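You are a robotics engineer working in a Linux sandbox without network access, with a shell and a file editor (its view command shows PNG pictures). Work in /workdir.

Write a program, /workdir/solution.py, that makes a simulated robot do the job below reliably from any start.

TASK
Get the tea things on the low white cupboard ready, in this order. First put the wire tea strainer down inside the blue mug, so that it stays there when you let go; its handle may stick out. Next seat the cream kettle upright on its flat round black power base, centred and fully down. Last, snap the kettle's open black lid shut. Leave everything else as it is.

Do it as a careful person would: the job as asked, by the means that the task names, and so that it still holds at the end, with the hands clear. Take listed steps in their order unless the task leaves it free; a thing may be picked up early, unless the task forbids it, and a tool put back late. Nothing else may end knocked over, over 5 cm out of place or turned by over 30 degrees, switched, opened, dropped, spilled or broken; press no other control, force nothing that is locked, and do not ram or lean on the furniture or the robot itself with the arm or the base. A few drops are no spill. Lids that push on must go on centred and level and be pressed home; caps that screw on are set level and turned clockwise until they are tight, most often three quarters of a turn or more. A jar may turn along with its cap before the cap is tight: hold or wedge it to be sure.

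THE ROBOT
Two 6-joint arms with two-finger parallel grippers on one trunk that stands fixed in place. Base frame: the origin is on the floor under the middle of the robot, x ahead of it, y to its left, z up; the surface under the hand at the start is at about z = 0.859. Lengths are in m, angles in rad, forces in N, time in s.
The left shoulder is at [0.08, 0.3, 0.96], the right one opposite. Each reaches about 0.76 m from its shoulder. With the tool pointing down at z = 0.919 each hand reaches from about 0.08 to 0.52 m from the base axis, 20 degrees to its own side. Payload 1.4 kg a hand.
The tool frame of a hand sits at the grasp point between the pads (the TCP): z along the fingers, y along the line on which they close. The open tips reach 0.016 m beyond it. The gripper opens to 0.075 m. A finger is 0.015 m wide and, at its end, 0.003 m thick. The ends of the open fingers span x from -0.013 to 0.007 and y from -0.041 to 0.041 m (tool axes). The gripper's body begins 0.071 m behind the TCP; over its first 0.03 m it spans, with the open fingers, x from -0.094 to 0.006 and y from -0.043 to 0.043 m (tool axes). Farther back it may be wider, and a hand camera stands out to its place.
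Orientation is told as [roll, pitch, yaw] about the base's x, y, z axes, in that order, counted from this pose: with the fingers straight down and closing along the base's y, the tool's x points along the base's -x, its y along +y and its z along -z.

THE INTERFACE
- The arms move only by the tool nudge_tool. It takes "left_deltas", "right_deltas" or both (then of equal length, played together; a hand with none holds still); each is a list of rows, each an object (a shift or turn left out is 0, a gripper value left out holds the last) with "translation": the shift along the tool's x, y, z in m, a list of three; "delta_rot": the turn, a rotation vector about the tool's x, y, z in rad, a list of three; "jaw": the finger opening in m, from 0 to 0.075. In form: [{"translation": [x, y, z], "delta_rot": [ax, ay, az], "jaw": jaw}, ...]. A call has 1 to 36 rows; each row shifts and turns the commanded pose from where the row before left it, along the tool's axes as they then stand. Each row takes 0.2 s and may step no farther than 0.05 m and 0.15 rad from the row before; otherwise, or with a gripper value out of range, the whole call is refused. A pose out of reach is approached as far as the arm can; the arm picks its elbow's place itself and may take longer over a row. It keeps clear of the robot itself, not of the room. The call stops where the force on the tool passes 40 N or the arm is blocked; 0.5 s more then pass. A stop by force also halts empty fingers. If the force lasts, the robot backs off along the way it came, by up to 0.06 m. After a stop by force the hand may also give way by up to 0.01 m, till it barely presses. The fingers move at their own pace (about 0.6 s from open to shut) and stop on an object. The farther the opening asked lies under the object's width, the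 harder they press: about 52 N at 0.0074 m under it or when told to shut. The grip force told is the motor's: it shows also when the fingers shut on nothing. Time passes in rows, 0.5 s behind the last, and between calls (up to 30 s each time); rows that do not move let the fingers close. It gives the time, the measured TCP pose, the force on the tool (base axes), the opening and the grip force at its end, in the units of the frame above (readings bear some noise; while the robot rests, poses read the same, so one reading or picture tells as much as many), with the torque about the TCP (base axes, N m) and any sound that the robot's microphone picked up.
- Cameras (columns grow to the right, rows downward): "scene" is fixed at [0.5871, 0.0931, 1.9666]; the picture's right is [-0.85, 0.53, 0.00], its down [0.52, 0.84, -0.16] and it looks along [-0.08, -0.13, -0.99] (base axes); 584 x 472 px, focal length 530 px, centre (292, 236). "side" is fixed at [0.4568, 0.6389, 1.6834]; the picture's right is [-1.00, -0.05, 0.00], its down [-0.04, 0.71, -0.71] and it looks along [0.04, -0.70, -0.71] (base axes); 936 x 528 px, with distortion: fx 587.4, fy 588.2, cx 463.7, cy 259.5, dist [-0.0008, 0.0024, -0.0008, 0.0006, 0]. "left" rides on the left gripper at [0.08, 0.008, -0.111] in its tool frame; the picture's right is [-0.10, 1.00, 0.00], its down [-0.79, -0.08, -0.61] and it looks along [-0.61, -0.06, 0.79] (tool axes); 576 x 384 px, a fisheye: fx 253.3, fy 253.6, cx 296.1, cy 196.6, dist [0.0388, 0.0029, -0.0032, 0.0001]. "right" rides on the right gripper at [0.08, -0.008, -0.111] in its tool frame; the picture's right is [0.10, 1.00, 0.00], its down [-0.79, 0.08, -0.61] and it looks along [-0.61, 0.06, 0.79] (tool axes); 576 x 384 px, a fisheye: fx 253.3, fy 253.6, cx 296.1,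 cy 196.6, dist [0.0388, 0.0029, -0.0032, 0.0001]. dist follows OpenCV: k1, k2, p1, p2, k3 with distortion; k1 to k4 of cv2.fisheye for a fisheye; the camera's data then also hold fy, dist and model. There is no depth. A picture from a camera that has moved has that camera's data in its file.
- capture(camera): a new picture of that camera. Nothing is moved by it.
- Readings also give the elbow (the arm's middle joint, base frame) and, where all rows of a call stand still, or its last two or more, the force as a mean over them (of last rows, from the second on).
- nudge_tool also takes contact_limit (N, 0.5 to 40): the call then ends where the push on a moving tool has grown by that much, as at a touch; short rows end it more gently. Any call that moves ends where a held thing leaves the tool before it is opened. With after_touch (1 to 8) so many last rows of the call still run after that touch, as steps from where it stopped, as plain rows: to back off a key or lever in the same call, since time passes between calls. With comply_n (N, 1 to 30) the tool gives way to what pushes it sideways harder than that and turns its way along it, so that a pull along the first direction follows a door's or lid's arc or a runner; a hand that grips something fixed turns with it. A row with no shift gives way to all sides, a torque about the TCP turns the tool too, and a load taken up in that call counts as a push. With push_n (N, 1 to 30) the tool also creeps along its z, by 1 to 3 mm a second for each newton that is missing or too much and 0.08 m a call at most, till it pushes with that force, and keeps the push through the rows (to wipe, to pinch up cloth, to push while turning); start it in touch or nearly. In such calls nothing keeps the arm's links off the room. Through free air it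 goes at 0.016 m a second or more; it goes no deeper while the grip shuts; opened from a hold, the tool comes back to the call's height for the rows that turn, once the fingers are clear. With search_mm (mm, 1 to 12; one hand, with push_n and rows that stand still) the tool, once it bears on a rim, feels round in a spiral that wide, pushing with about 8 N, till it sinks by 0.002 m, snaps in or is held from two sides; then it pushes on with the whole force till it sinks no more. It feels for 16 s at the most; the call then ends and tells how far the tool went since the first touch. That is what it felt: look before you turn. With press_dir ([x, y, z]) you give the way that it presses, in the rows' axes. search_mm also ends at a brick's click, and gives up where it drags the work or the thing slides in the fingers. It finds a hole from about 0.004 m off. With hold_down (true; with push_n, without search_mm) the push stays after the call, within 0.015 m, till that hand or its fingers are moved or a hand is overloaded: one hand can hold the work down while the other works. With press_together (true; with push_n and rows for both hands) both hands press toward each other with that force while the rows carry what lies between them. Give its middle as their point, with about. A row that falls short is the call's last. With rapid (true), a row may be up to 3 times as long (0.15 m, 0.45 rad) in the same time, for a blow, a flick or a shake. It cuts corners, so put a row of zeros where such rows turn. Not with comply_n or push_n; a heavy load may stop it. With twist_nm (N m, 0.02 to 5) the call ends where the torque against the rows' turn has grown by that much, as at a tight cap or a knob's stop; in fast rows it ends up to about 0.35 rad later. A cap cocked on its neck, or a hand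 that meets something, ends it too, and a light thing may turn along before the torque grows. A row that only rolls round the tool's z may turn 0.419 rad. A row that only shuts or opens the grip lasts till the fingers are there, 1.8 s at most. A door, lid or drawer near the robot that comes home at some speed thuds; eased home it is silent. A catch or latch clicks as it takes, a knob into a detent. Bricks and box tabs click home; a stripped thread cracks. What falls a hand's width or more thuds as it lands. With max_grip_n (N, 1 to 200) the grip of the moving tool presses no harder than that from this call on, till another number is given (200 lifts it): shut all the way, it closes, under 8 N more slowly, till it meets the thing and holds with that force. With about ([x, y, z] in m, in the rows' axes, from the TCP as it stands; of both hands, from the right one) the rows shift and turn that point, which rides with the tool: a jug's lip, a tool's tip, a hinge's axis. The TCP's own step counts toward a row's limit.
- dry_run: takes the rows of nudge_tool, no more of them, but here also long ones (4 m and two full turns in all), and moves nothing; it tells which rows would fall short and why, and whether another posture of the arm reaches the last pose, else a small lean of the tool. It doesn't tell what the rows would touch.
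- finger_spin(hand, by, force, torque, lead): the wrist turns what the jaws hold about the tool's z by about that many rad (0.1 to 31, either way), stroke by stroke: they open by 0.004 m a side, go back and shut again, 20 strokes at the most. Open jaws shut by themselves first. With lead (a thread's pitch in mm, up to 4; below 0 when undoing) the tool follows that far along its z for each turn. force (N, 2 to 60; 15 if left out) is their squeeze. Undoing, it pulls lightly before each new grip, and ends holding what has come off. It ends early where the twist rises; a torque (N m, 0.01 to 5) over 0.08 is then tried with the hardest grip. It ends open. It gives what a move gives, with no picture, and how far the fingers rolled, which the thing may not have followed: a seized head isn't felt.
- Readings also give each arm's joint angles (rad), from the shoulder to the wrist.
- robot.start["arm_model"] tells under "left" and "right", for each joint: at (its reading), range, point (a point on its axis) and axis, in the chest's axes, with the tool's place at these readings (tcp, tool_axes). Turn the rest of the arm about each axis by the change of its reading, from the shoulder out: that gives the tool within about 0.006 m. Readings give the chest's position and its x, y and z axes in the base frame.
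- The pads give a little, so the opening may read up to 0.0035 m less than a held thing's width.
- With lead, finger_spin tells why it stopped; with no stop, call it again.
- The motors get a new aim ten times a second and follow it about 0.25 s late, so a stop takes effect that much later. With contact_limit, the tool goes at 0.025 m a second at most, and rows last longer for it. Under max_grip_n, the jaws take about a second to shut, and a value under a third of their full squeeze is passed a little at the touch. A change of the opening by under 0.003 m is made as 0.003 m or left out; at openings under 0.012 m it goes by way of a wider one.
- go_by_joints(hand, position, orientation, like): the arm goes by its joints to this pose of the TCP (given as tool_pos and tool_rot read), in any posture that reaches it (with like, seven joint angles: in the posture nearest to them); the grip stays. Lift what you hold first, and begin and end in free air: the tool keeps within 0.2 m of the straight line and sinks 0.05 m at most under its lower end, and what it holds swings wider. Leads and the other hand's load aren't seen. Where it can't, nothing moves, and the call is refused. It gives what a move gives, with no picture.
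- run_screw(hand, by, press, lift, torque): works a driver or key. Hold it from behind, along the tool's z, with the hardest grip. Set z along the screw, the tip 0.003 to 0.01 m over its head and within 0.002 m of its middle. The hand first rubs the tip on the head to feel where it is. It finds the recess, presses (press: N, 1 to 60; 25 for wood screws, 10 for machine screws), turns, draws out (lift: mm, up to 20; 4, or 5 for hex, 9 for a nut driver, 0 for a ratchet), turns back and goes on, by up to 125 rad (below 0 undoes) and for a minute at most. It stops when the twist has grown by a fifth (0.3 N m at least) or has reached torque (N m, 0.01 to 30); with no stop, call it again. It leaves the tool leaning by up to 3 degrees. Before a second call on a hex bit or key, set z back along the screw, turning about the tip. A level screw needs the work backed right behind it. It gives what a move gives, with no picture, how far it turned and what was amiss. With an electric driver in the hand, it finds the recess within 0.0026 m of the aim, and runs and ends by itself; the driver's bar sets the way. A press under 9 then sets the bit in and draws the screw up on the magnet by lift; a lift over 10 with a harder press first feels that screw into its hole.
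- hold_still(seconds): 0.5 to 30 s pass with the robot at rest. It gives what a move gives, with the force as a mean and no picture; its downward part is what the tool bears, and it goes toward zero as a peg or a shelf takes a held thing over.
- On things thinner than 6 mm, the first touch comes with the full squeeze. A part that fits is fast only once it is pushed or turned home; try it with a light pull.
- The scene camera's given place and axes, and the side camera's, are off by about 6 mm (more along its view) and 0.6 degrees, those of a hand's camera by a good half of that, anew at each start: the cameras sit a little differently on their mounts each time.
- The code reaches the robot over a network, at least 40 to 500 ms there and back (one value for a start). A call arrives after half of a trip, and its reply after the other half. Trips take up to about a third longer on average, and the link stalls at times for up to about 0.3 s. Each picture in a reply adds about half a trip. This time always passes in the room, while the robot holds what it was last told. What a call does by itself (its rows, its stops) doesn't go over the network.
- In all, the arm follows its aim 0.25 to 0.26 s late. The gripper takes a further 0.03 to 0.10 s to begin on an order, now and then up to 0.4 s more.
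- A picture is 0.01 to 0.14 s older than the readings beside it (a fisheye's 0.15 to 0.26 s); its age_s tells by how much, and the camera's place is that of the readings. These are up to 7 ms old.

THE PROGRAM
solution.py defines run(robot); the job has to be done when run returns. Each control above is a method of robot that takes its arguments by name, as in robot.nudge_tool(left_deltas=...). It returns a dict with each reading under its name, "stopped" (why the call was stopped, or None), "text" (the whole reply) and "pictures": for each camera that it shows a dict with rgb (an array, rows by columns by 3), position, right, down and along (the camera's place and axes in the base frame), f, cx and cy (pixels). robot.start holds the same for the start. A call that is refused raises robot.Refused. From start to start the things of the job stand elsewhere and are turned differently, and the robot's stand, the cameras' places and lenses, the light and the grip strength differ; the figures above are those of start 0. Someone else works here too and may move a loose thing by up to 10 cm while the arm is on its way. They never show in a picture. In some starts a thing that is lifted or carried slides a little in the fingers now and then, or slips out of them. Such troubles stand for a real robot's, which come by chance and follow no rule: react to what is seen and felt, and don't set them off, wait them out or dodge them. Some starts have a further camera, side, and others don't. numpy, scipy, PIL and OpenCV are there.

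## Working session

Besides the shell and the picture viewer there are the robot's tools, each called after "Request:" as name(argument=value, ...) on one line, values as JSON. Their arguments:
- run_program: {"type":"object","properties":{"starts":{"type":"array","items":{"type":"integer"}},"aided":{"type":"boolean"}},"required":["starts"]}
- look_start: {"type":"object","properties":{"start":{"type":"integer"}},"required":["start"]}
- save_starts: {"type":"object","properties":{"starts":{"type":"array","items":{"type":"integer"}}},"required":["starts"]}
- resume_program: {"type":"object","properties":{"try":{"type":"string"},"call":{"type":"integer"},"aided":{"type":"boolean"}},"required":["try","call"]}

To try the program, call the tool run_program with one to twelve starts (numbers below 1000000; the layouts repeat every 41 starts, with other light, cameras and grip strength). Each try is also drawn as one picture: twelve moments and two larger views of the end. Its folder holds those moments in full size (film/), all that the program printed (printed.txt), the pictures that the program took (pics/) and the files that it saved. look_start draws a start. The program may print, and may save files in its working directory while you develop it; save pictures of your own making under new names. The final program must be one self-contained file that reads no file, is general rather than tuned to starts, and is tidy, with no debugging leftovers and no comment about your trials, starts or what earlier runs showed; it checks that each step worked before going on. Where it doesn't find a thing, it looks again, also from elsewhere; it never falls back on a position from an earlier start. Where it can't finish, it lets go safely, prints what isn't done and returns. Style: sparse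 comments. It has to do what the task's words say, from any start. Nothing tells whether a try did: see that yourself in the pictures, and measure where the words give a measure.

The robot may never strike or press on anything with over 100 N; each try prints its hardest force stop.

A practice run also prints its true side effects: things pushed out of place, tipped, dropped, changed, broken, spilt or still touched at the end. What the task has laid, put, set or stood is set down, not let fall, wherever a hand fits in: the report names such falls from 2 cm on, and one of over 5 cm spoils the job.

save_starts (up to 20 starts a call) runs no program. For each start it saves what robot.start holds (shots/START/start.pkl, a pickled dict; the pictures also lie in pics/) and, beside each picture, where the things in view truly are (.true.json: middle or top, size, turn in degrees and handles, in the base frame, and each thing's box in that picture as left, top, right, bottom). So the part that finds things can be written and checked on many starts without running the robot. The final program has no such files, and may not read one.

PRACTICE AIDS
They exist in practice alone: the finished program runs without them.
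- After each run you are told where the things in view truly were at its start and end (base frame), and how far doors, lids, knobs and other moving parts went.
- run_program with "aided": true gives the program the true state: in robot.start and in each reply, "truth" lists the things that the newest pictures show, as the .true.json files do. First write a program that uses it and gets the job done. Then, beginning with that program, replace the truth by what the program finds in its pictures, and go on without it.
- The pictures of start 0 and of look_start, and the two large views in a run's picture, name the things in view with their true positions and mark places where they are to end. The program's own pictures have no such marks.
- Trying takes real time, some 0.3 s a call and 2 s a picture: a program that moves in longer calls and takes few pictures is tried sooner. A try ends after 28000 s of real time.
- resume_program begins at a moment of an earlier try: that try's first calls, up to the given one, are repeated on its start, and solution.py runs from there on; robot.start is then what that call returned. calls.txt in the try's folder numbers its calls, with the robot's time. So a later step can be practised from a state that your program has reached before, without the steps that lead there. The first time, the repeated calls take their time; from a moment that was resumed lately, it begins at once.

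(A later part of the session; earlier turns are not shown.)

View /tmp/m1.png

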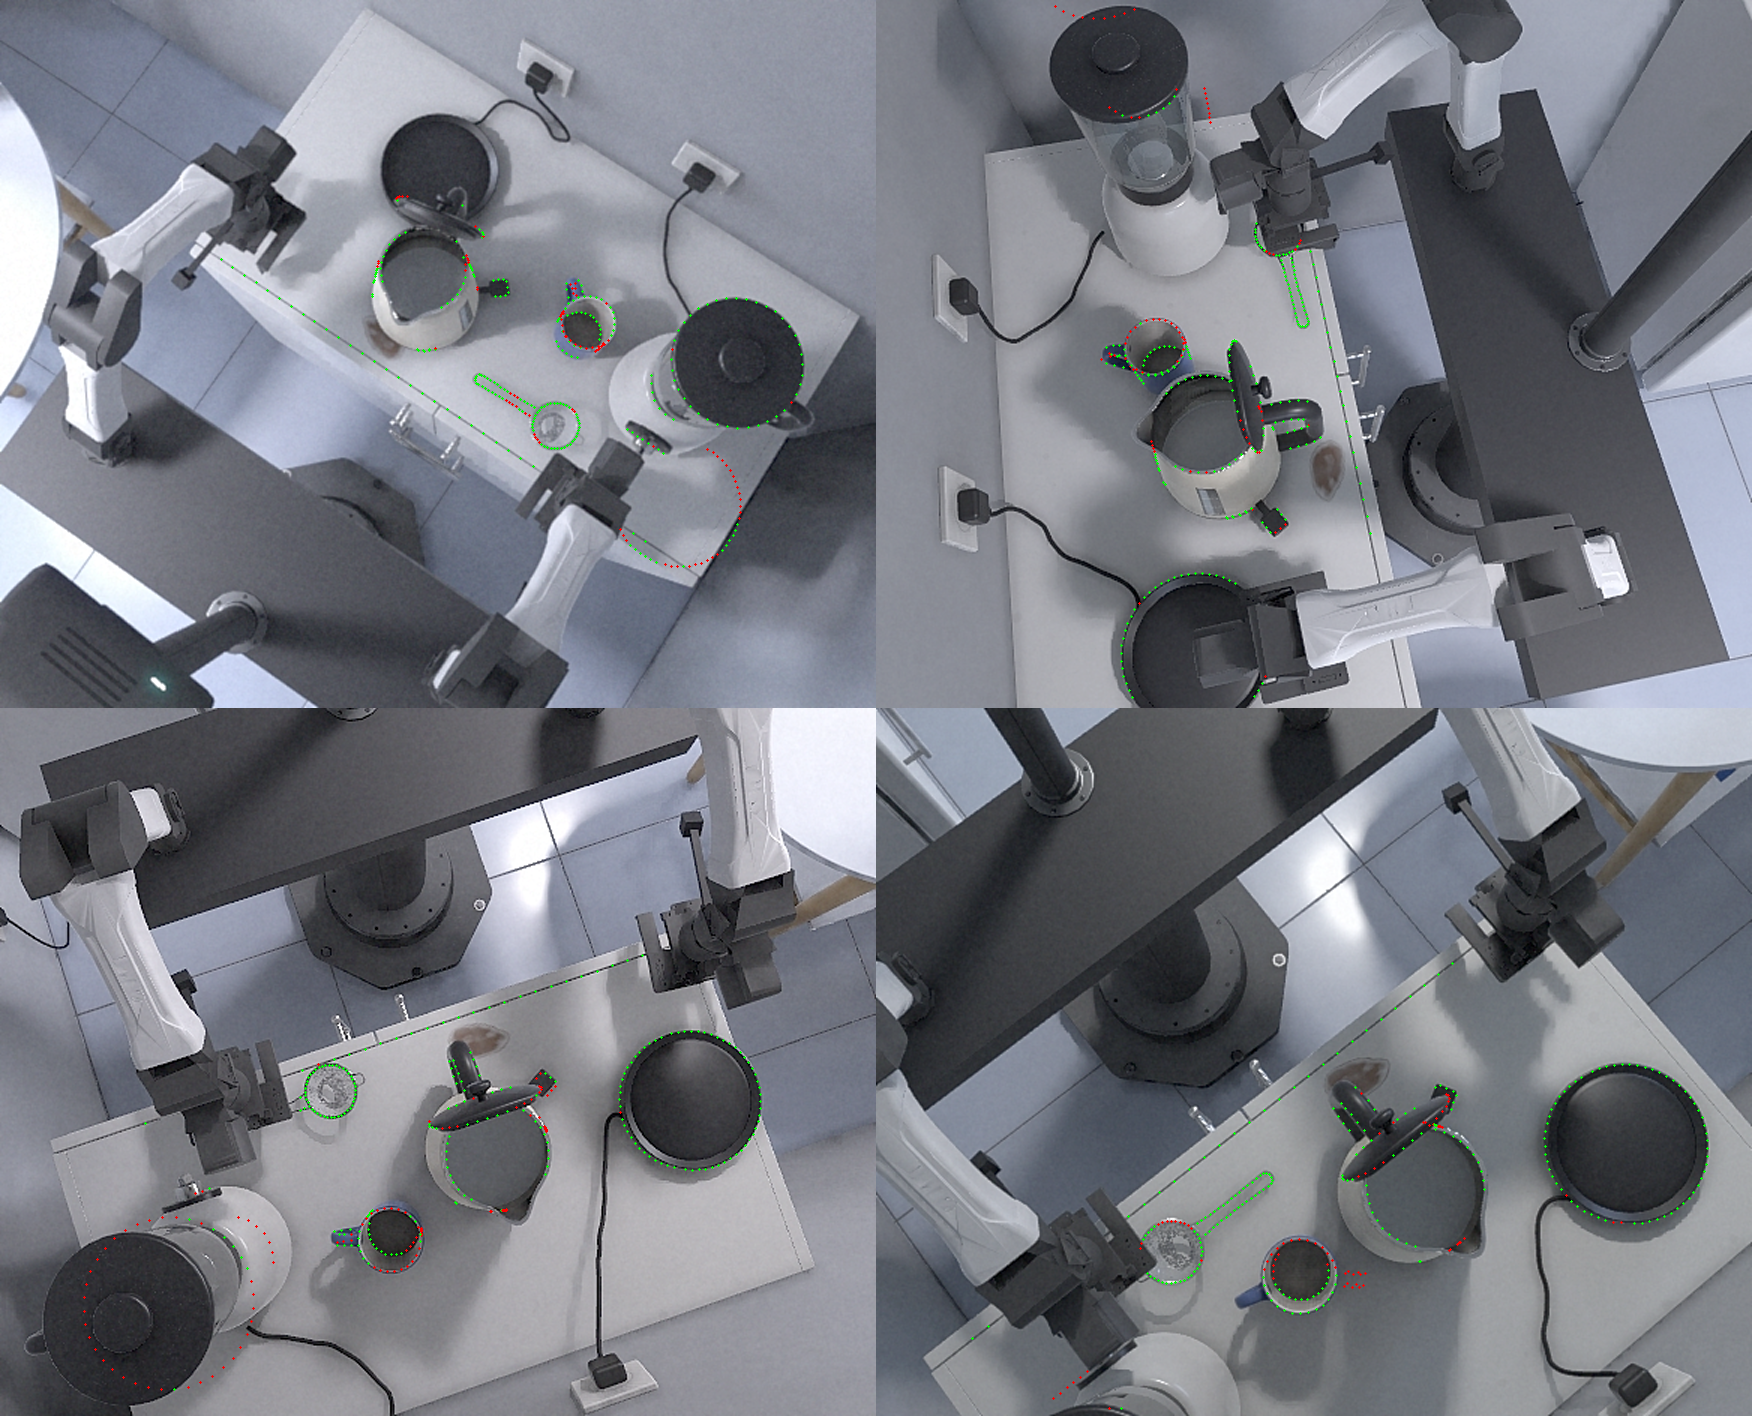

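```bash
cd /workdir; ls; ls src dev runs; cat src/a_kin.py; cat src/b_world.py
```

```text
dev
pics
runs
shots
solution.py
src
start0
dev:
__pycache__
armprobe.py
common.py
crop.py
errmodel.py
exp1.py
fingerfit.py
handview.py
kin0.py
load.py
mont.py
rect.py
shape.pkl
shapefit.py
shapefit_lib.py
t_detect.py
table.py

runs:
003_start0
004_start2
004_start3

src:
a_kin.py
b_world.py
c_shapes.py
d_picture.py
e_sight.py
import cv2
import numpy as np
from scipy.spatial.transform import Rotation

TABLE = 0.86
UP = np.array([0.0, 0.0, 1.0])
SIDE = {"left": 1, "right": -1}

# ---------------------------------------------------------------- geometry


def unit(v):
    v = np.asarray(v, float)
    return v / np.maximum(np.linalg.norm(v, axis=-1, keepdims=True), 1e-9)


def turn(vector):
    return Rotation.from_rotvec(vector).as_matrix()


def turn_of(matrix):
    return Rotation.from_matrix(matrix).as_rotvec()


def heading(angle):
    angle = np.asarray(angle, float)
    return np.stack([np.cos(angle), np.sin(angle), 0 * angle], -1)


def wrap(angle):
    return (angle + np.pi) % (2 * np.pi) - np.pi


def pose(position, axes):
    position, axes = np.asarray(position, float), np.asarray(axes, float)
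    T = np.zeros(np.broadcast_shapes(position.shape[:-1], axes.shape[:-2]) + (4, 4))
    T[..., :3, :3], T[..., :3, 3], T[..., 3, 3] = axes, position, 1
    return T


def place(T, points):
    return np.asarray(points, float) @ np.swapaxes(T[..., :3, :3], -1, -2) + T[..., None, :3, 3]


def spot(T, point):
    return T[..., :3, :3] @ np.asarray(point, float) + T[..., :3, 3]


def shifted(T, vector):
    return pose(T[..., :3, 3] + vector, T[..., :3, :3])


def standing(x, y, yaw=0.0):
    return pose([x, y, TABLE], turn(UP * yaw))


def tool_axes(yaw, dip, roll=0.0):
    """Fingers point along the heading yaw, dip below level; with no roll the camera hangs below."""
    yaw, dip, roll = np.broadcast_arrays(yaw, dip, roll)
    c, s = np.cos(dip)[..., None], np.sin(dip)[..., None]
    z = heading(yaw) * c - UP * s
    x = -heading(yaw) * s - UP * c
    x = x * np.cos(roll)[..., None] + np.cross(z, x) * np.sin(roll)[..., None]
    return np.stack([x, np.cross(z, x), z], -1)


def between(A, B, step=0.03, angle=0.1):
    """Poses on the straight way from A (left out) to B."""
    w, d = turn_of(A[:3, :3].T @ B[:3, :3]), B[:3, 3] - A[:3, 3]
    n = max(1, int(np.ceil(max(np.linalg.norm(d) / step, np.linalg.norm(w) / angle))))
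    k = np.arange(1, n + 1)[:, None] / n
    return pose(A[:3, 3] + k * d, A[:3, :3] @ turn(k * w))


# ---------------------------------------------------------------- arm kinematics

UPPER, FORE, WRIST, ELBOW_KINK = 0.264, 0.2523, 0.074, 0.24
WRIST_IN_TOOL = np.array([-0.044, 0.0, -0.1663])
Q_LOW = np.array([-2.0, -1.53, 0.40, -1.535, -1.535, -2.059])
Q_HIGH = np.array([2.0, 2.05, 3.05, 1.535, 1.535, 2.059])


def arm_root(hand):
    return np.array([0.06, 0.3 * SIDE[hand], 0.96])


def forward(hand, q):
    """Tool pose, and shoulder, elbow, wrist pitch joint, wrist centre and wrist motor direction."""
    q = np.moveaxis(np.asarray(q, float), -1, 0)
    out, across = heading(q[0]), heading(q[0] + np.pi / 2)

    def ray(a):
        return out * np.sin(a)[..., None] + UP * np.cos(a)[..., None]

    pitch = q[1] + q[2] + q[3]
    shoulder = arm_root(hand) + 0.02 * out
    elbow = shoulder + UPPER * ray(q[1])
    knuckle = elbow + FORE * ray(q[1] + q[2] - ELBOW_KINK)
    wrist = knuckle + WRIST * ray(pitch)
    z = ray(pitch) * np.cos(q[4])[..., None] + across * np.sin(q[4])[..., None]
    x0 = ray(pitch + np.pi / 2)
    x = x0 * np.cos(q[5])[..., None] + np.cross(z, x0) * np.sin(q[5])[..., None]
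    axes = np.stack([x, np.cross(z, x), z], -1)
    return pose(wrist - axes @ WRIST_IN_TOOL, axes), (shoulder, elbow, knuckle, wrist, -x0)


def inverse(hand, T):
    """Joint angles and their least distance from a limit (below 0: out of reach)."""
    x, z = T[..., :3, 0], T[..., :3, 2]
    w = spot(T, WRIST_IN_TOOL) - arm_root(hand)
    yaw = np.arctan2(w[..., 1], w[..., 0])
    out = heading(yaw)
    pitch = np.arctan2((z * out).sum(-1), z[..., 2]) % (2 * np.pi)
    swing = np.arcsin(np.clip((z * heading(yaw + np.pi / 2)).sum(-1), -1, 1))
    x0 = out * np.cos(pitch)[..., None] - UP * np.sin(pitch)[..., None]
    roll = np.arctan2((np.cross(x0, x) * z).sum(-1), (x0 * x).sum(-1))
    r = np.hypot(w[..., 0], w[..., 1]) - 0.02 - WRIST * np.sin(pitch)
    h = w[..., 2] - WRIST * np.cos(pitch)
    bend = np.arccos(np.clip((r * r + h * h - UPPER**2 - FORE**2) / (2 * UPPER * FORE), -1, 1))
    lift = np.arctan2(r, h) - np.arctan2(FORE * np.sin(bend), UPPER + FORE * np.cos(bend))
    q = np.stack([yaw, lift, bend + ELBOW_KINK, pitch - lift - bend - ELBOW_KINK, swing, roll], -1)
    return q, np.minimum(q - Q_LOW, Q_HIGH - q).min(-1)


def read_pose(reply, hand):
    axes = Rotation.from_euler("xyz", reply[hand + "_tool_rot"]).as_matrix() @ np.diag([-1.0, 1, -1])
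    return pose(reply[hand + "_tool_pos"], axes)


def rows_along(start, path):
    rows = []
    for A, B in zip([start, *path[:-1]], path):
        step = np.linalg.inv(A) @ B
        rows.append({"translation": step[:3, 3].tolist(), "delta_rot": turn_of(step[:3, :3]).tolist()})
    return rows


# ---------------------------------------------------------------- keeping clear


def _hand_balls():
    balls = [(0.0, 0.0, -0.12, 0.010), (0.03, 0.0, -0.12, 0.010), (0.055, 0.0, -0.12, 0.010), (0.087, 0.0, -0.12, 0.022)]
    balls += [(x, y, -0.086, 0.019) for x in (-0.078, -0.044, -0.01) for y in (-0.028, 0.0, 0.028)]
    balls += [(-0.044, 0.0, z, 0.033) for z in (-0.115, -0.14, -0.166)]
    return np.array(balls)


HAND_BALLS = _hand_balls()
FINGER_BALLS = np.array([(-0.002, 0.002, 0.011, 0.005), (-0.004, 0.003, -0.002, 0.008), (-0.008, 0.006, -0.018, 0.011),
                         (-0.005, 0.009, -0.036, 0.012), (-0.022, 0.006, -0.036, 0.011), (-0.008, 0.012, -0.056, 0.015),
                         (-0.036, 0.01, -0.056, 0.013), (-0.06, 0.006, -0.061, 0.010), (-0.083, 0.006, -0.064, 0.010)])


def robot_balls(hand, q, jaw, load=None):
    """Centres and radii of balls round the arm, then the fingers, then what is carried."""
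    T, (shoulder, elbow, knuckle, wrist, motor) = forward(hand, q)
    arm = [(shoulder + (elbow - shoulder) * k, 0.04) for k in (0.5, 0.75, 1)]
    arm += [(elbow + (knuckle - elbow) * k, 0.045) for k in (0.17, 0.34, 0.5, 0.67, 0.84, 1)]
    arm += [((knuckle + wrist) / 2, 0.038), (wrist + 0.04 * motor, 0.037), (wrist + 0.07 * motor, 0.038)]
    finger = FINGER_BALLS + [0, jaw / 2, 0, 0]
    tool = np.vstack([HAND_BALLS, finger, finger * [1, -1, 1, 1]] + ([] if load is None else [load]))
    centres = np.concatenate([np.stack([c for c, _ in arm], -2), place(T, tool[:, :3])], -2)
    return centres, np.r_[[r for _, r in arm], tool[:, 3]]


FIRST_FINGER_BALL = 12 + len(HAND_BALLS)


def from_can(p, radius, low, high, at=(0.0, 0.0)):
    side = np.hypot(p[..., 0] - at[0], p[..., 1] - at[1]) - radius
    over = np.maximum(p[..., 2] - high, low - p[..., 2])
    return np.hypot(np.maximum(side, 0), np.maximum(over, 0)) + np.minimum(np.maximum(side, over), 0)


def from_bar(p, a, b, radius):
    a, d = np.asarray(a, float), np.subtract(b, a)
    k = np.clip((p - a) @ d / (d @ d), 0, 1)
    return np.linalg.norm(p - a - k[..., None] * d, axis=-1) - radius


def from_part(name, p):
    """Distance of points, given in a thing's own frame, from one of its parts."""
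    if name == "kettle":
        body = from_can(p, np.interp(p[..., 2], [0.05, 0.2], [0.079, 0.064]), 0, 0.2)
        spout = from_bar(p, (-0.05, 0, 0.17), (-0.07, 0, 0.19), 0.012)
        return np.minimum(np.minimum(body, spout), from_bar(p, (0.035, -0.06, 0.024), (0.058, -0.1, 0.024), 0.016))
    if name == "kettle handle":
        corners = [(0.06, 0, 0.176), (0.122, 0, 0.172), (0.126, 0, 0.056), (0.07, 0, 0.05)]
        return np.min([from_bar(p, a, b, 0.013) for a, b in zip(corners, corners[1:])], 0)
    if name == "kettle lid":
        disc = from_can(p[..., [1, 2, 0]], 0.064, 0.043, 0.07, (0.0, 0.26))
        return np.minimum(disc, from_bar(p, (0.06, 0, 0.263), (0.078, 0, 0.265), 0.013))
    if name == "mug":
        return np.minimum(from_can(p, 0.04, 0, 0.095), from_bar(p, (0.062, 0, 0.035), (0.062, 0, 0.065), 0.016))
    if name == "base":
        return from_can(p, 0.09, 0, 0.026)
    if name == "blender":
        body = np.minimum(from_can(p, 0.086, 0, 0.14), from_can(p, 0.075, 0, 0.385))
        dial = from_bar(p, (-0.07, 0, 0.085), (-0.082, 0, 0.085), 0.026)
        return np.minimum(np.minimum(body, dial), from_bar(p, (0, -0.105, 0.23), (0, -0.105, 0.33), 0.02))
    raise KeyError(name)


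class Room:
    """What the arms have to keep clear of; the poses of things are in the base frame."""

    def __init__(self):
        self.things = {}
        self.wall = 0.9
        self.lid_open = True
        self.extra = []

    def distance(self, p, skip=()):
        gaps = [self.wall - p[..., 0], from_can(p, 0.04, 0, 2.0),
                np.hypot(np.maximum(p[..., 0] - 0.17, 0), np.maximum(p[..., 2] - 0.9, 0))]
        if "table" not in skip:
            gaps.append(p[..., 2] - TABLE)
        for name in ("kettle", "kettle handle", "kettle lid", "mug", "base", "blender"):
            T = self.things.get(name.split()[0])
            if T is not None and name not in skip and (self.lid_open or name != "kettle lid"):
                gaps.append(from_part(name, (p - T[:3, 3]) @ T[:3, :3]))
        gaps += [from_bar(p, *bar) for bar in self.extra]
        return np.min(gaps, 0)

    def clearance(self, hand, q, jaw, load=None, touch=(), skip=()):
        """Least gap round the arm; fingers and load may meet the parts in touch, everything those in skip."""
        centres, radii = robot_balls(hand, q, jaw, load)
        n = FIRST_FINGER_BALL
        arm = self.distance(centres[..., :n, :], skip) - radii[:n]
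        tips = self.distance(centres[..., n:, :], (*skip, *touch)) - radii[n:]
        return np.minimum(arm.min(-1), tips.min(-1))


def joint_line(a, b, step=0.04):
    n = max(1, int(np.ceil(np.abs(b - a).max() / step)))
    return a + (b - a) * np.arange(1, n + 1)[:, None] / n


def find_way(gap, start, goal, rng, want=0.03):
    """Joint path with the best blend of shortness and room; gap(q) tells the room at each posture."""
    ends = gap(np.stack([start, goal]))

    def rate(stops):
        path = np.vstack([joint_line(a, b) for a, b in zip([start, *stops], [*stops, goal])])
        away = np.stack([np.abs(path - start).max(1), np.abs(path - goal).max(1)], 1)
        need = np.minimum(want, (np.minimum(ends, want) - 0.003 + 0.05 * away).min(1))
        short = np.maximum(need - gap(path), 0).max()
        return 0.04 * len(path) + 400 * short, short, path

    best, stops = rate([]), []
    for attempt in range(700):
        if best[1] == 0 and (not stops or attempt > 120):
            break
        if stops and attempt % 3:
            trial = [s + rng.normal(0, rng.choice([0.05, 0.2]), 6) for s in stops]
        else:
            shares = np.sort(rng.uniform(0.1, 0.9, rng.integers(1, 3)))
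            trial = [start + k * (goal - start) + rng.normal(0, 0.4, 6) for k in shares]
        trial = [np.clip(s, Q_LOW + 0.08, Q_HIGH - 0.08) for s in trial]
        rated = rate(trial)
        if rated[0] < best[0]:
            best, stops = rated, trial
    return best[2] if best[1] < 0.4 * want else None
```

```bash
cd /workdir; cat src/c_shapes.py src/d_picture.py
```

```text
# ---------------------------------------------------------------- outlines
# An outline is a table of edge points: place, tangent, outward direction and kind.
# A thing's frame stands on the surface with x toward its handle; the strainer's lies in its ring, x away from the handle.

DARK, BLUE, CREAM, WIRE = range(4)
X_AXIS, Y_AXIS = np.eye(3)[:2]
HINGE = np.array([0.062, 0.0, 0.199])
LID_OPEN = 1.43
RING_RADIUS, STRAINER_LENGTH = 0.0335, 0.14
BASE_FLOOR, MUG_FLOOR, MUG_HEIGHT = 0.018, 0.007, 0.095
CUPBOARD_FRONT, CUPBOARD_BACK = -0.1936, 0.27


def edges(points, along, outward, kind, keep=True):
    n = len(points)
    table = np.hstack([points, np.broadcast_to(along, (n, 3)), np.broadcast_to(outward, (n, 3)), np.full((n, 1), kind)])
    return table[np.broadcast_to(keep, n)]


def moved_edges(T, table):
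    axes = T[:3, :3].T
    return np.hstack([place(T, table[:, :3]), table[:, 3:6] @ axes, table[:, 6:9] @ axes, table[:, 9:]])


def circle(radius, z, n=40):
    a = (np.arange(n) + 0.5) * 2 * np.pi / n
    return heading(a) * radius + UP * z, heading(a + np.pi / 2), heading(a)


def line(a, b, outward, kind, n):
    a, d = np.asarray(a, float), np.subtract(b, a)
    return edges(a + d * ((np.arange(n) + 0.5) / n)[:, None], unit(d), outward, kind)


def facing(eye, points, normals):
    return (unit(eye - points) * normals).sum(1)


def flanks(eye, heights, radii, kind, n):
    z = np.linspace(heights[0] + 0.01, heights[-1] - 0.012, n)
    r = np.interp(z, heights, radii)
    slope = (np.interp(z + 1e-3, heights, radii) - r)[:, None] / 1e-3
    c = (r + slope[:, 0] * (eye[2] - z)) / max(np.hypot(eye[0], eye[1]), 1e-6)
    outs = [heading(np.arctan2(eye[1], eye[0]) + s * np.arccos(np.clip(c, -1, 1))) for s in (1, -1)]
    return [edges(o * r[:, None] + UP * z[:, None], o * slope + UP, o - UP * slope, kind, np.abs(c) < 0.9) for o in outs]


def tube(eye, path, radius, kind):
    middle = np.insert(np.array(path, float), 1, 0, axis=1)
    along = unit(np.gradient(middle, axis=0))
    across = np.cross(along, unit(eye - middle))
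    keep = np.linalg.norm(across, axis=1) > 0.4
    return [edges(middle + s * radius * unit(across), along, s * unit(across), kind, keep) for s in (1, -1)]


def lid_pose(angle):
    return pose(HINGE, turn(Y_AXIS * angle)) @ pose([-0.06, 0, 0], np.eye(3))


def lid_outline(eye, angle):
    """The lid as a lens, without its tip and hinge."""
    T, half = lid_pose(angle), np.array([0.0592, 0.0592, 0.0085])
    view = unit(spot(np.linalg.inv(T), eye) / half)
    u = unit(np.cross(view, [0.3, 0.2, 1]))
    _, along, out = circle(1, 0, 36)
    basis = np.stack([u, np.cross(view, u), view])
    along, out = along @ basis, out @ basis
    keep = (np.abs(out[:, 1]) > 0.4) | (np.abs(out[:, 2]) > 0.5)
    return moved_edges(T, edges(out * half + [0, 0, 0.001], unit(along * half), unit(out / half), DARK, keep))


def kettle_outline(eye, lid):
    p, t, o = circle(0.078, 0.0, 56)
    front = facing(eye, p, o) > 0.15
    parts = [edges(p, t, -UP, DARK, front), edges(circle(0.0787, 0.0137, 56)[0], t, UP, DARK, front)]
    parts += flanks(eye, [0.015, 0.04, 0.08, 0.19], [0.0787, 0.077, 0.0726, 0.0594], CREAM, 12)
    if lid > 0.5 and eye[2] > 0.3:
        p, t, o = circle(0.0556, 0.19)
        parts.append(edges(p, t, o, DARK, (o[:, 0] > -0.72) & (o[:, 0] < 0.75)))
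    path = [(0.078, 0.177), (0.088, 0.178), (0.098, 0.178), (0.107, 0.174), (0.115, 0.167), (0.12, 0.157)]
    path += [(0.1216 + 0.0051 * k, 0.146 - 0.076 * k) for k in np.linspace(0, 1, 9)]
    path += [(0.1255, 0.061), (0.1205, 0.052), (0.112, 0.0445), (0.102, 0.041), (0.092, 0.039)]
    parts += tube(eye, path, 0.0106, DARK)
    parts.append(lid_outline(eye, lid))
    if eye[2] > 0.3:
        near, far, half, z = 0.099, 0.123, 0.0125, 0.026
        paddle = [line((near, s * half, z), (far, s * half, z), s * Y_AXIS, DARK, 3) for s in (1, -1)]
        paddle.append(line((far, -half, z), (far, half, z), X_AXIS, DARK, 3))
        parts.append(moved_edges(pose([0, 0, 0], turn(-1.047 * UP)), np.vstack(paddle)))
    return parts


def mug_outline(eye):
    p, t, o = circle(0.036, 0.0, 28)
    front = facing(eye, p, o) > 0.15
    parts = [edges(p, t, -UP, BLUE, front), edges(circle(0.0382, 0.0922, 28)[0], t, UP, BLUE, front)]
    parts += flanks(eye, [0, 0.095], [0.0362, 0.0384], BLUE, 7)
    parts += tube(eye, [(0.047, 0.078), (0.055, 0.078), (0.063, 0.073), (0.069, 0.064), (0.071, 0.054),
                        (0.069, 0.044), (0.062, 0.035), (0.052, 0.029)], 0.0065, BLUE)
    if unit(eye)[2] > 0.8:
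        parts.append(edges(circle(0.0372, 0.094, 28)[0], t, -o, DARK))
        p = circle(0.031, 0.009, 28)[0]
        at_rim = p + (eye - p) * (MUG_HEIGHT - 0.009) / (eye[2] - 0.009)
        parts.append(edges(p, t, o, DARK, np.hypot(at_rim[:, 0], at_rim[:, 1]) < 0.032))
    return parts


def base_outline(eye):
    p, t, o = circle(0.0892, 0.0, 64)
    front = facing(eye, p, o)
    return [edges(p, t, o, DARK, front > 0), edges(circle(0.0897, 0.0186, 64)[0], t, o, DARK, front <= 0)]


def strainer_outline():
    parts = [edges(*circle(RING_RADIUS, 0, 44), WIRE)]
    for s in (1, -1):
        parts.append(line((-0.038, s * 0.0075, -0.001), (-0.085, s * 0.0061, -0.001), Y_AXIS, WIRE, 8))
        parts.append(line((-0.085, s * 0.0061, -0.001), (-0.133, s * 0.0075, -0.0015), Y_AXIS, WIRE, 8))
    p, t, o = circle(0.0075, -0.0015, 12)
    parts.append(edges(p + [0.0075 - STRAINER_LENGTH, 0, 0], t, o, WIRE, o[:, 0] < 0))
    return parts


def blender_outline(eye):
    p, t, o = circle(0.0515, 0.148, 28)
    parts = [edges(p, t, -UP, DARK, facing(eye, p, o) > 0.15)]
    p, t, o = circle(0.0362, 0, 20)
    dial = moved_edges(pose([-0.08, 0, 0.0806], turn(-1.51 * Y_AXIS)), edges(p, t, o, DARK))
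    parts.append(dial[unit(eye - dial[:, :3])[:, 0] < -0.4])
    parts.append(edges(*circle(0.0735, 0.356), DARK, eye[2] > 0.8))
    if eye[2] > 0.8:
        parts += [line((-0.085, -0.034, 0.081), (-0.085, 0.034, 0.081), -X_AXIS, DARK, 8)]
    parts.append(line((CUPBOARD_FRONT, -0.1, -0.003), (CUPBOARD_FRONT, 0.68, -0.003), X_AXIS, WIRE, 36))
    return parts


def finger_outline(hand):
    """The open fingers as the hand's own camera sees them."""
    lines = [((0.005, -0.0409, 0.0117), (0.005, -0.0449, -0.0102), -Y_AXIS),
             ((0.005, -0.0445, -0.0099), (0.005, -0.0619, -0.0515), -Y_AXIS),
             ((0.005, 0.0416, 0.011), (0.005, 0.0457, -0.0118), Y_AXIS),
             ((0.005, 0.0456, -0.0114), (0.005, 0.0611, -0.0483), Y_AXIS),
             ((0.005, 0.0615, -0.0491), (0.005, 0.0617, -0.0674), Y_AXIS),
             ((-0.0088, -0.0375, 0.0136), (-0.0495, -0.0375, -0.0458), Y_AXIS),
             ((-0.0036, 0.0375, 0.0152), (-0.0371, 0.0375, -0.0369), -Y_AXIS),
             ((-0.0016, -0.0159, -0.071), (-0.0017, 0.002, -0.071), UP),
             ((0.005, 0.0083, -0.0636), (0.005, 0.0237, -0.0637), UP)]
    table = np.vstack([line(a, b, out, DARK, 7) for a, b, out in lines])
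    table[:, [1, 4, 7]] *= SIDE[hand]
    return [table]


def gripper_hulls(jaw):
    hulls = [[(x, y, z) for x in (-0.095, 0.003) for y in (-0.047, 0.047) for z in (-0.068, -0.1)]]
    finger = [(0.005, 0, 0.016), (0.005, 0.003, 0.016), (-0.008, 0, 0.016), (0.005, 0.008, -0.011),
              (0.005, 0.024, -0.05), (0.005, 0.024, -0.068), (0.005, 0, -0.068), (-0.05, 0, -0.046), (-0.05, 0.02, -0.068)]
    hulls += [[(x, s * (jaw / 2 + y), z) for x, y, z in finger] for s in (1, -1)]
    return [np.array(h) for h in hulls]


def outline_parts(name, eye, lid=LID_OPEN):
    if name == "kettle":
        return kettle_outline(eye, lid)
    if name == "strainer":
        return strainer_outline()
    if name in SIDE:
        return finger_outline(name)
    return {"mug": mug_outline, "base": base_outline, "blender": blender_outline}[name](eye)


def outline(name, eye, lid=LID_OPEN):
    return np.vstack(outline_parts(name, eye, lid))


# ---------------------------------------------------------------- pictures


class Picture:
    TURNS = 16

    def __init__(self, data):
        self.data = data
        self.fisheye = data.get("model") == "fisheye"
        axes = np.stack([data["right"], data["down"], data["along"]], 1)
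        self.pose = pose(data["position"], Rotation.from_matrix(axes).as_matrix())
        rgb = data["rgb"].astype(np.float32)
        self.height, self.width = rgb.shape[:2]
        grey, soft = cv2.GaussianBlur(rgb.mean(2), (0, 0), 0.7), cv2.GaussianBlur(rgb, (0, 0), 0.9)
        self.light = np.log(grey + 12)
        self.blue = (soft[..., 2] - soft[..., 0]) / (soft.mean(2) + 12)
        self.free = np.zeros(grey.shape, np.uint8)
        self.free[4:-4, 4:-4] = 1
        if self.fisheye:
            rows, columns = np.indices(grey.shape)
            self.free[np.hypot(columns - data["cx"], rows - data["cy"]) > 1.1 * data["f"]] = 0
        lit = (grey > np.percentile(grey, 45)) & (self.free > 0)
        grain = [1.48 * np.median(np.abs(a[:, 2:] - a[:, :-2])[lit[:, 1:-1]]) for a in (self.light, self.blue)]
        self.scales = (max(0.2, 8 * grain[0]), max(0.12, 8 * grain[1]), max(0.035, 4 * grain[1]), max(0.05, 5 * grain[0]))
        self.maps = {}

    def pixels(self, points):
        d = self.data
        x, y, z = np.moveaxis(points, -1, 0)
        if self.fisheye:
            r = np.hypot(x, y) + 1e-9
            a = np.minimum(np.arctan2(r, z), 1.6)
            k = d["dist"]
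            m = a * (1 + a**2 * (k[0] + a**2 * (k[1] + a**2 * (k[2] + a**2 * k[3])))) / r
        else:
            m = 1 / np.maximum(z, 1e-3)
        return np.stack([d["cx"] - 0.5 + d["f"] * x * m, d["cy"] - 0.5 + d.get("fy", d["f"]) * y * m], -1)

    def cell(self, uv):
        return (np.clip(np.rint(uv[..., 1]), 0, self.height - 1).astype(int),
                np.clip(np.rint(uv[..., 0]), 0, self.width - 1).astype(int))

    def cover(self, points, margin):
        """Leave out of account what lies behind the hull of these points."""
        mask = np.zeros_like(self.free)
        points = np.vstack([(points + p) / 2 for p in points])
        cv2.fillConvexPoly(mask, cv2.convexHull(self.pixels(points).astype(np.int32)), 1)
        self.free &= 1 - cv2.dilate(mask, np.ones((2 * margin + 1,) * 2, np.uint8))

    def cover_balls(self, centres, radii):
        for centre, radius in zip(centres, radii):
            if centre[2] > 2 * radius:
                size = self.data["f"] * radius / (np.linalg.norm(centre) if self.fisheye else centre[2])
                cv2.circle(self.free, tuple(int(v) for v in self.pixels(centre)), int(size + 2), 0, -1)

    def project(self, T, table):
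        """Pixels of an outline and its outward normals there."""
        points, axes = place(T, table[:, :3]), np.swapaxes(T[..., :3, :3], -1, -2)
        uv = self.pixels(points)
        normal = unit(self.pixels(points + 1e-3 * table[:, 3:6] @ axes) - uv)[..., ::-1] * [-1, 1]
        out = self.pixels(points + 1e-3 * table[:, 6:9] @ axes) - uv
        return uv, normal * np.where((normal * out).sum(-1) < 0, -1, 1)[..., None]

    def strength(self, kind, sample):
        """Edge strength, 1 for a clear edge; sample(layer, k) reads a layer k pixels outward."""
        if kind == WIRE:
            a, b = sample(self.light, 1.8), sample(self.light, -1.8)
            value = np.abs(a + b - 2 * sample(self.light, 0)) - np.abs(a - b)
        else:
            layer = self.light if kind == DARK else self.blue
            value = (sample(layer, 1) - sample(layer, -1)) * (-1 if kind == BLUE else 1)
        return value / self.scales[kind]

    def edge_map(self, kind, spread):
        """For each direction, the strongest edge within about spread pixels."""
        if (kind, spread) not in self.maps:
            if spread:
                disc = cv2.getStructuringElement(cv2.MORPH_ELLIPSE, (2 * spread + 1,) * 2)
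                stack = [cv2.GaussianBlur(cv2.dilate(m, disc), (0, 0), 0.6 * spread) for m in self.edge_map(kind, 0)]
            else:
                stack = []
                for dx, dy, _ in heading(np.arange(self.TURNS) * 2 * np.pi / self.TURNS):
                    def sample(layer, k, along=0.0):
                        M = np.float32([[1, 0, along * dy - k * dx], [0, 1, -along * dx - k * dy]])
                        return cv2.warpAffine(layer, M, (self.width, self.height), borderMode=cv2.BORDER_REPLICATE)
                    value = self.strength(kind, sample)
                    value = np.minimum(sample(value, 0, 1.5), sample(value, 0, -1.5))
                    stack.append((np.clip(1.25 * value - 0.25, 0, 1) * 255 * self.free).astype(np.uint8))
            self.maps[kind, spread] = np.array(stack)
        return self.maps[kind, spread]

    def support(self, T, table, spread, unseen=0.25):
        """Mean edge strength along the outline for each of many poses in the camera's frame."""
        totals = []
        for batch in np.array_split(T, max(1, len(T) * len(table) // 200000)):
            uv, normal = self.project(batch, table)
            way = np.rint(np.arctan2(normal[..., 1], normal[..., 0]) * self.TURNS / (2 * np.pi)).astype(int) % self.TURNS
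            rows, columns = self.cell(uv)
            value = np.zeros(way.shape)
            for kind in np.unique(table[:, 9]).astype(int):
                m = table[:, 9] == kind
                value[:, m] = self.edge_map(kind, spread)[way[:, m], rows[:, m], columns[:, m]] / 255
            totals.append(np.where(self.free[rows, columns], value, unseen).mean(1))
        return np.concatenate(totals)

    def nearest_edges(self, uv, normal, kinds, reach):
        """Offset along each normal to the best edge within about reach pixels, and its clearness."""
        steps = np.arange(-reach - 1, reach + 1.01, 0.5)
        value = np.zeros((len(uv), len(steps)))
        for kind in np.unique(kinds).astype(int):
            m = kinds == kind

            def sample(layer, k):
                at = uv[m, None] + normal[m, None] * (steps + k)[:, None]
                return cv2.remap(layer, at.astype(np.float32), None, cv2.INTER_LINEAR, borderMode=cv2.BORDER_REPLICATE)
            value[m] = self.strength(kind, sample)
        peak = (value[:, 1:-1] >= value[:, 2:]) & (value[:, 1:-1] > value[:, :-2])
        merit = peak * np.sqrt(np.maximum(value[:, 1:-1], 0)) * np.exp(-0.5 * (steps[1:-1] / reach) ** 2)
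        i, n = merit.argmax(1) + 1, np.arange(len(uv))
        left, top, right = value[n, i - 1], value[n, i], value[n, i + 1]
        offset = steps[i] + 0.25 * np.clip((right - left) / np.maximum(2 * top - left - right, 1e-6), -1, 1)
        return offset, np.clip(1.5 * top - 0.45, 0, 1) * (merit.max(1) > 0)
```

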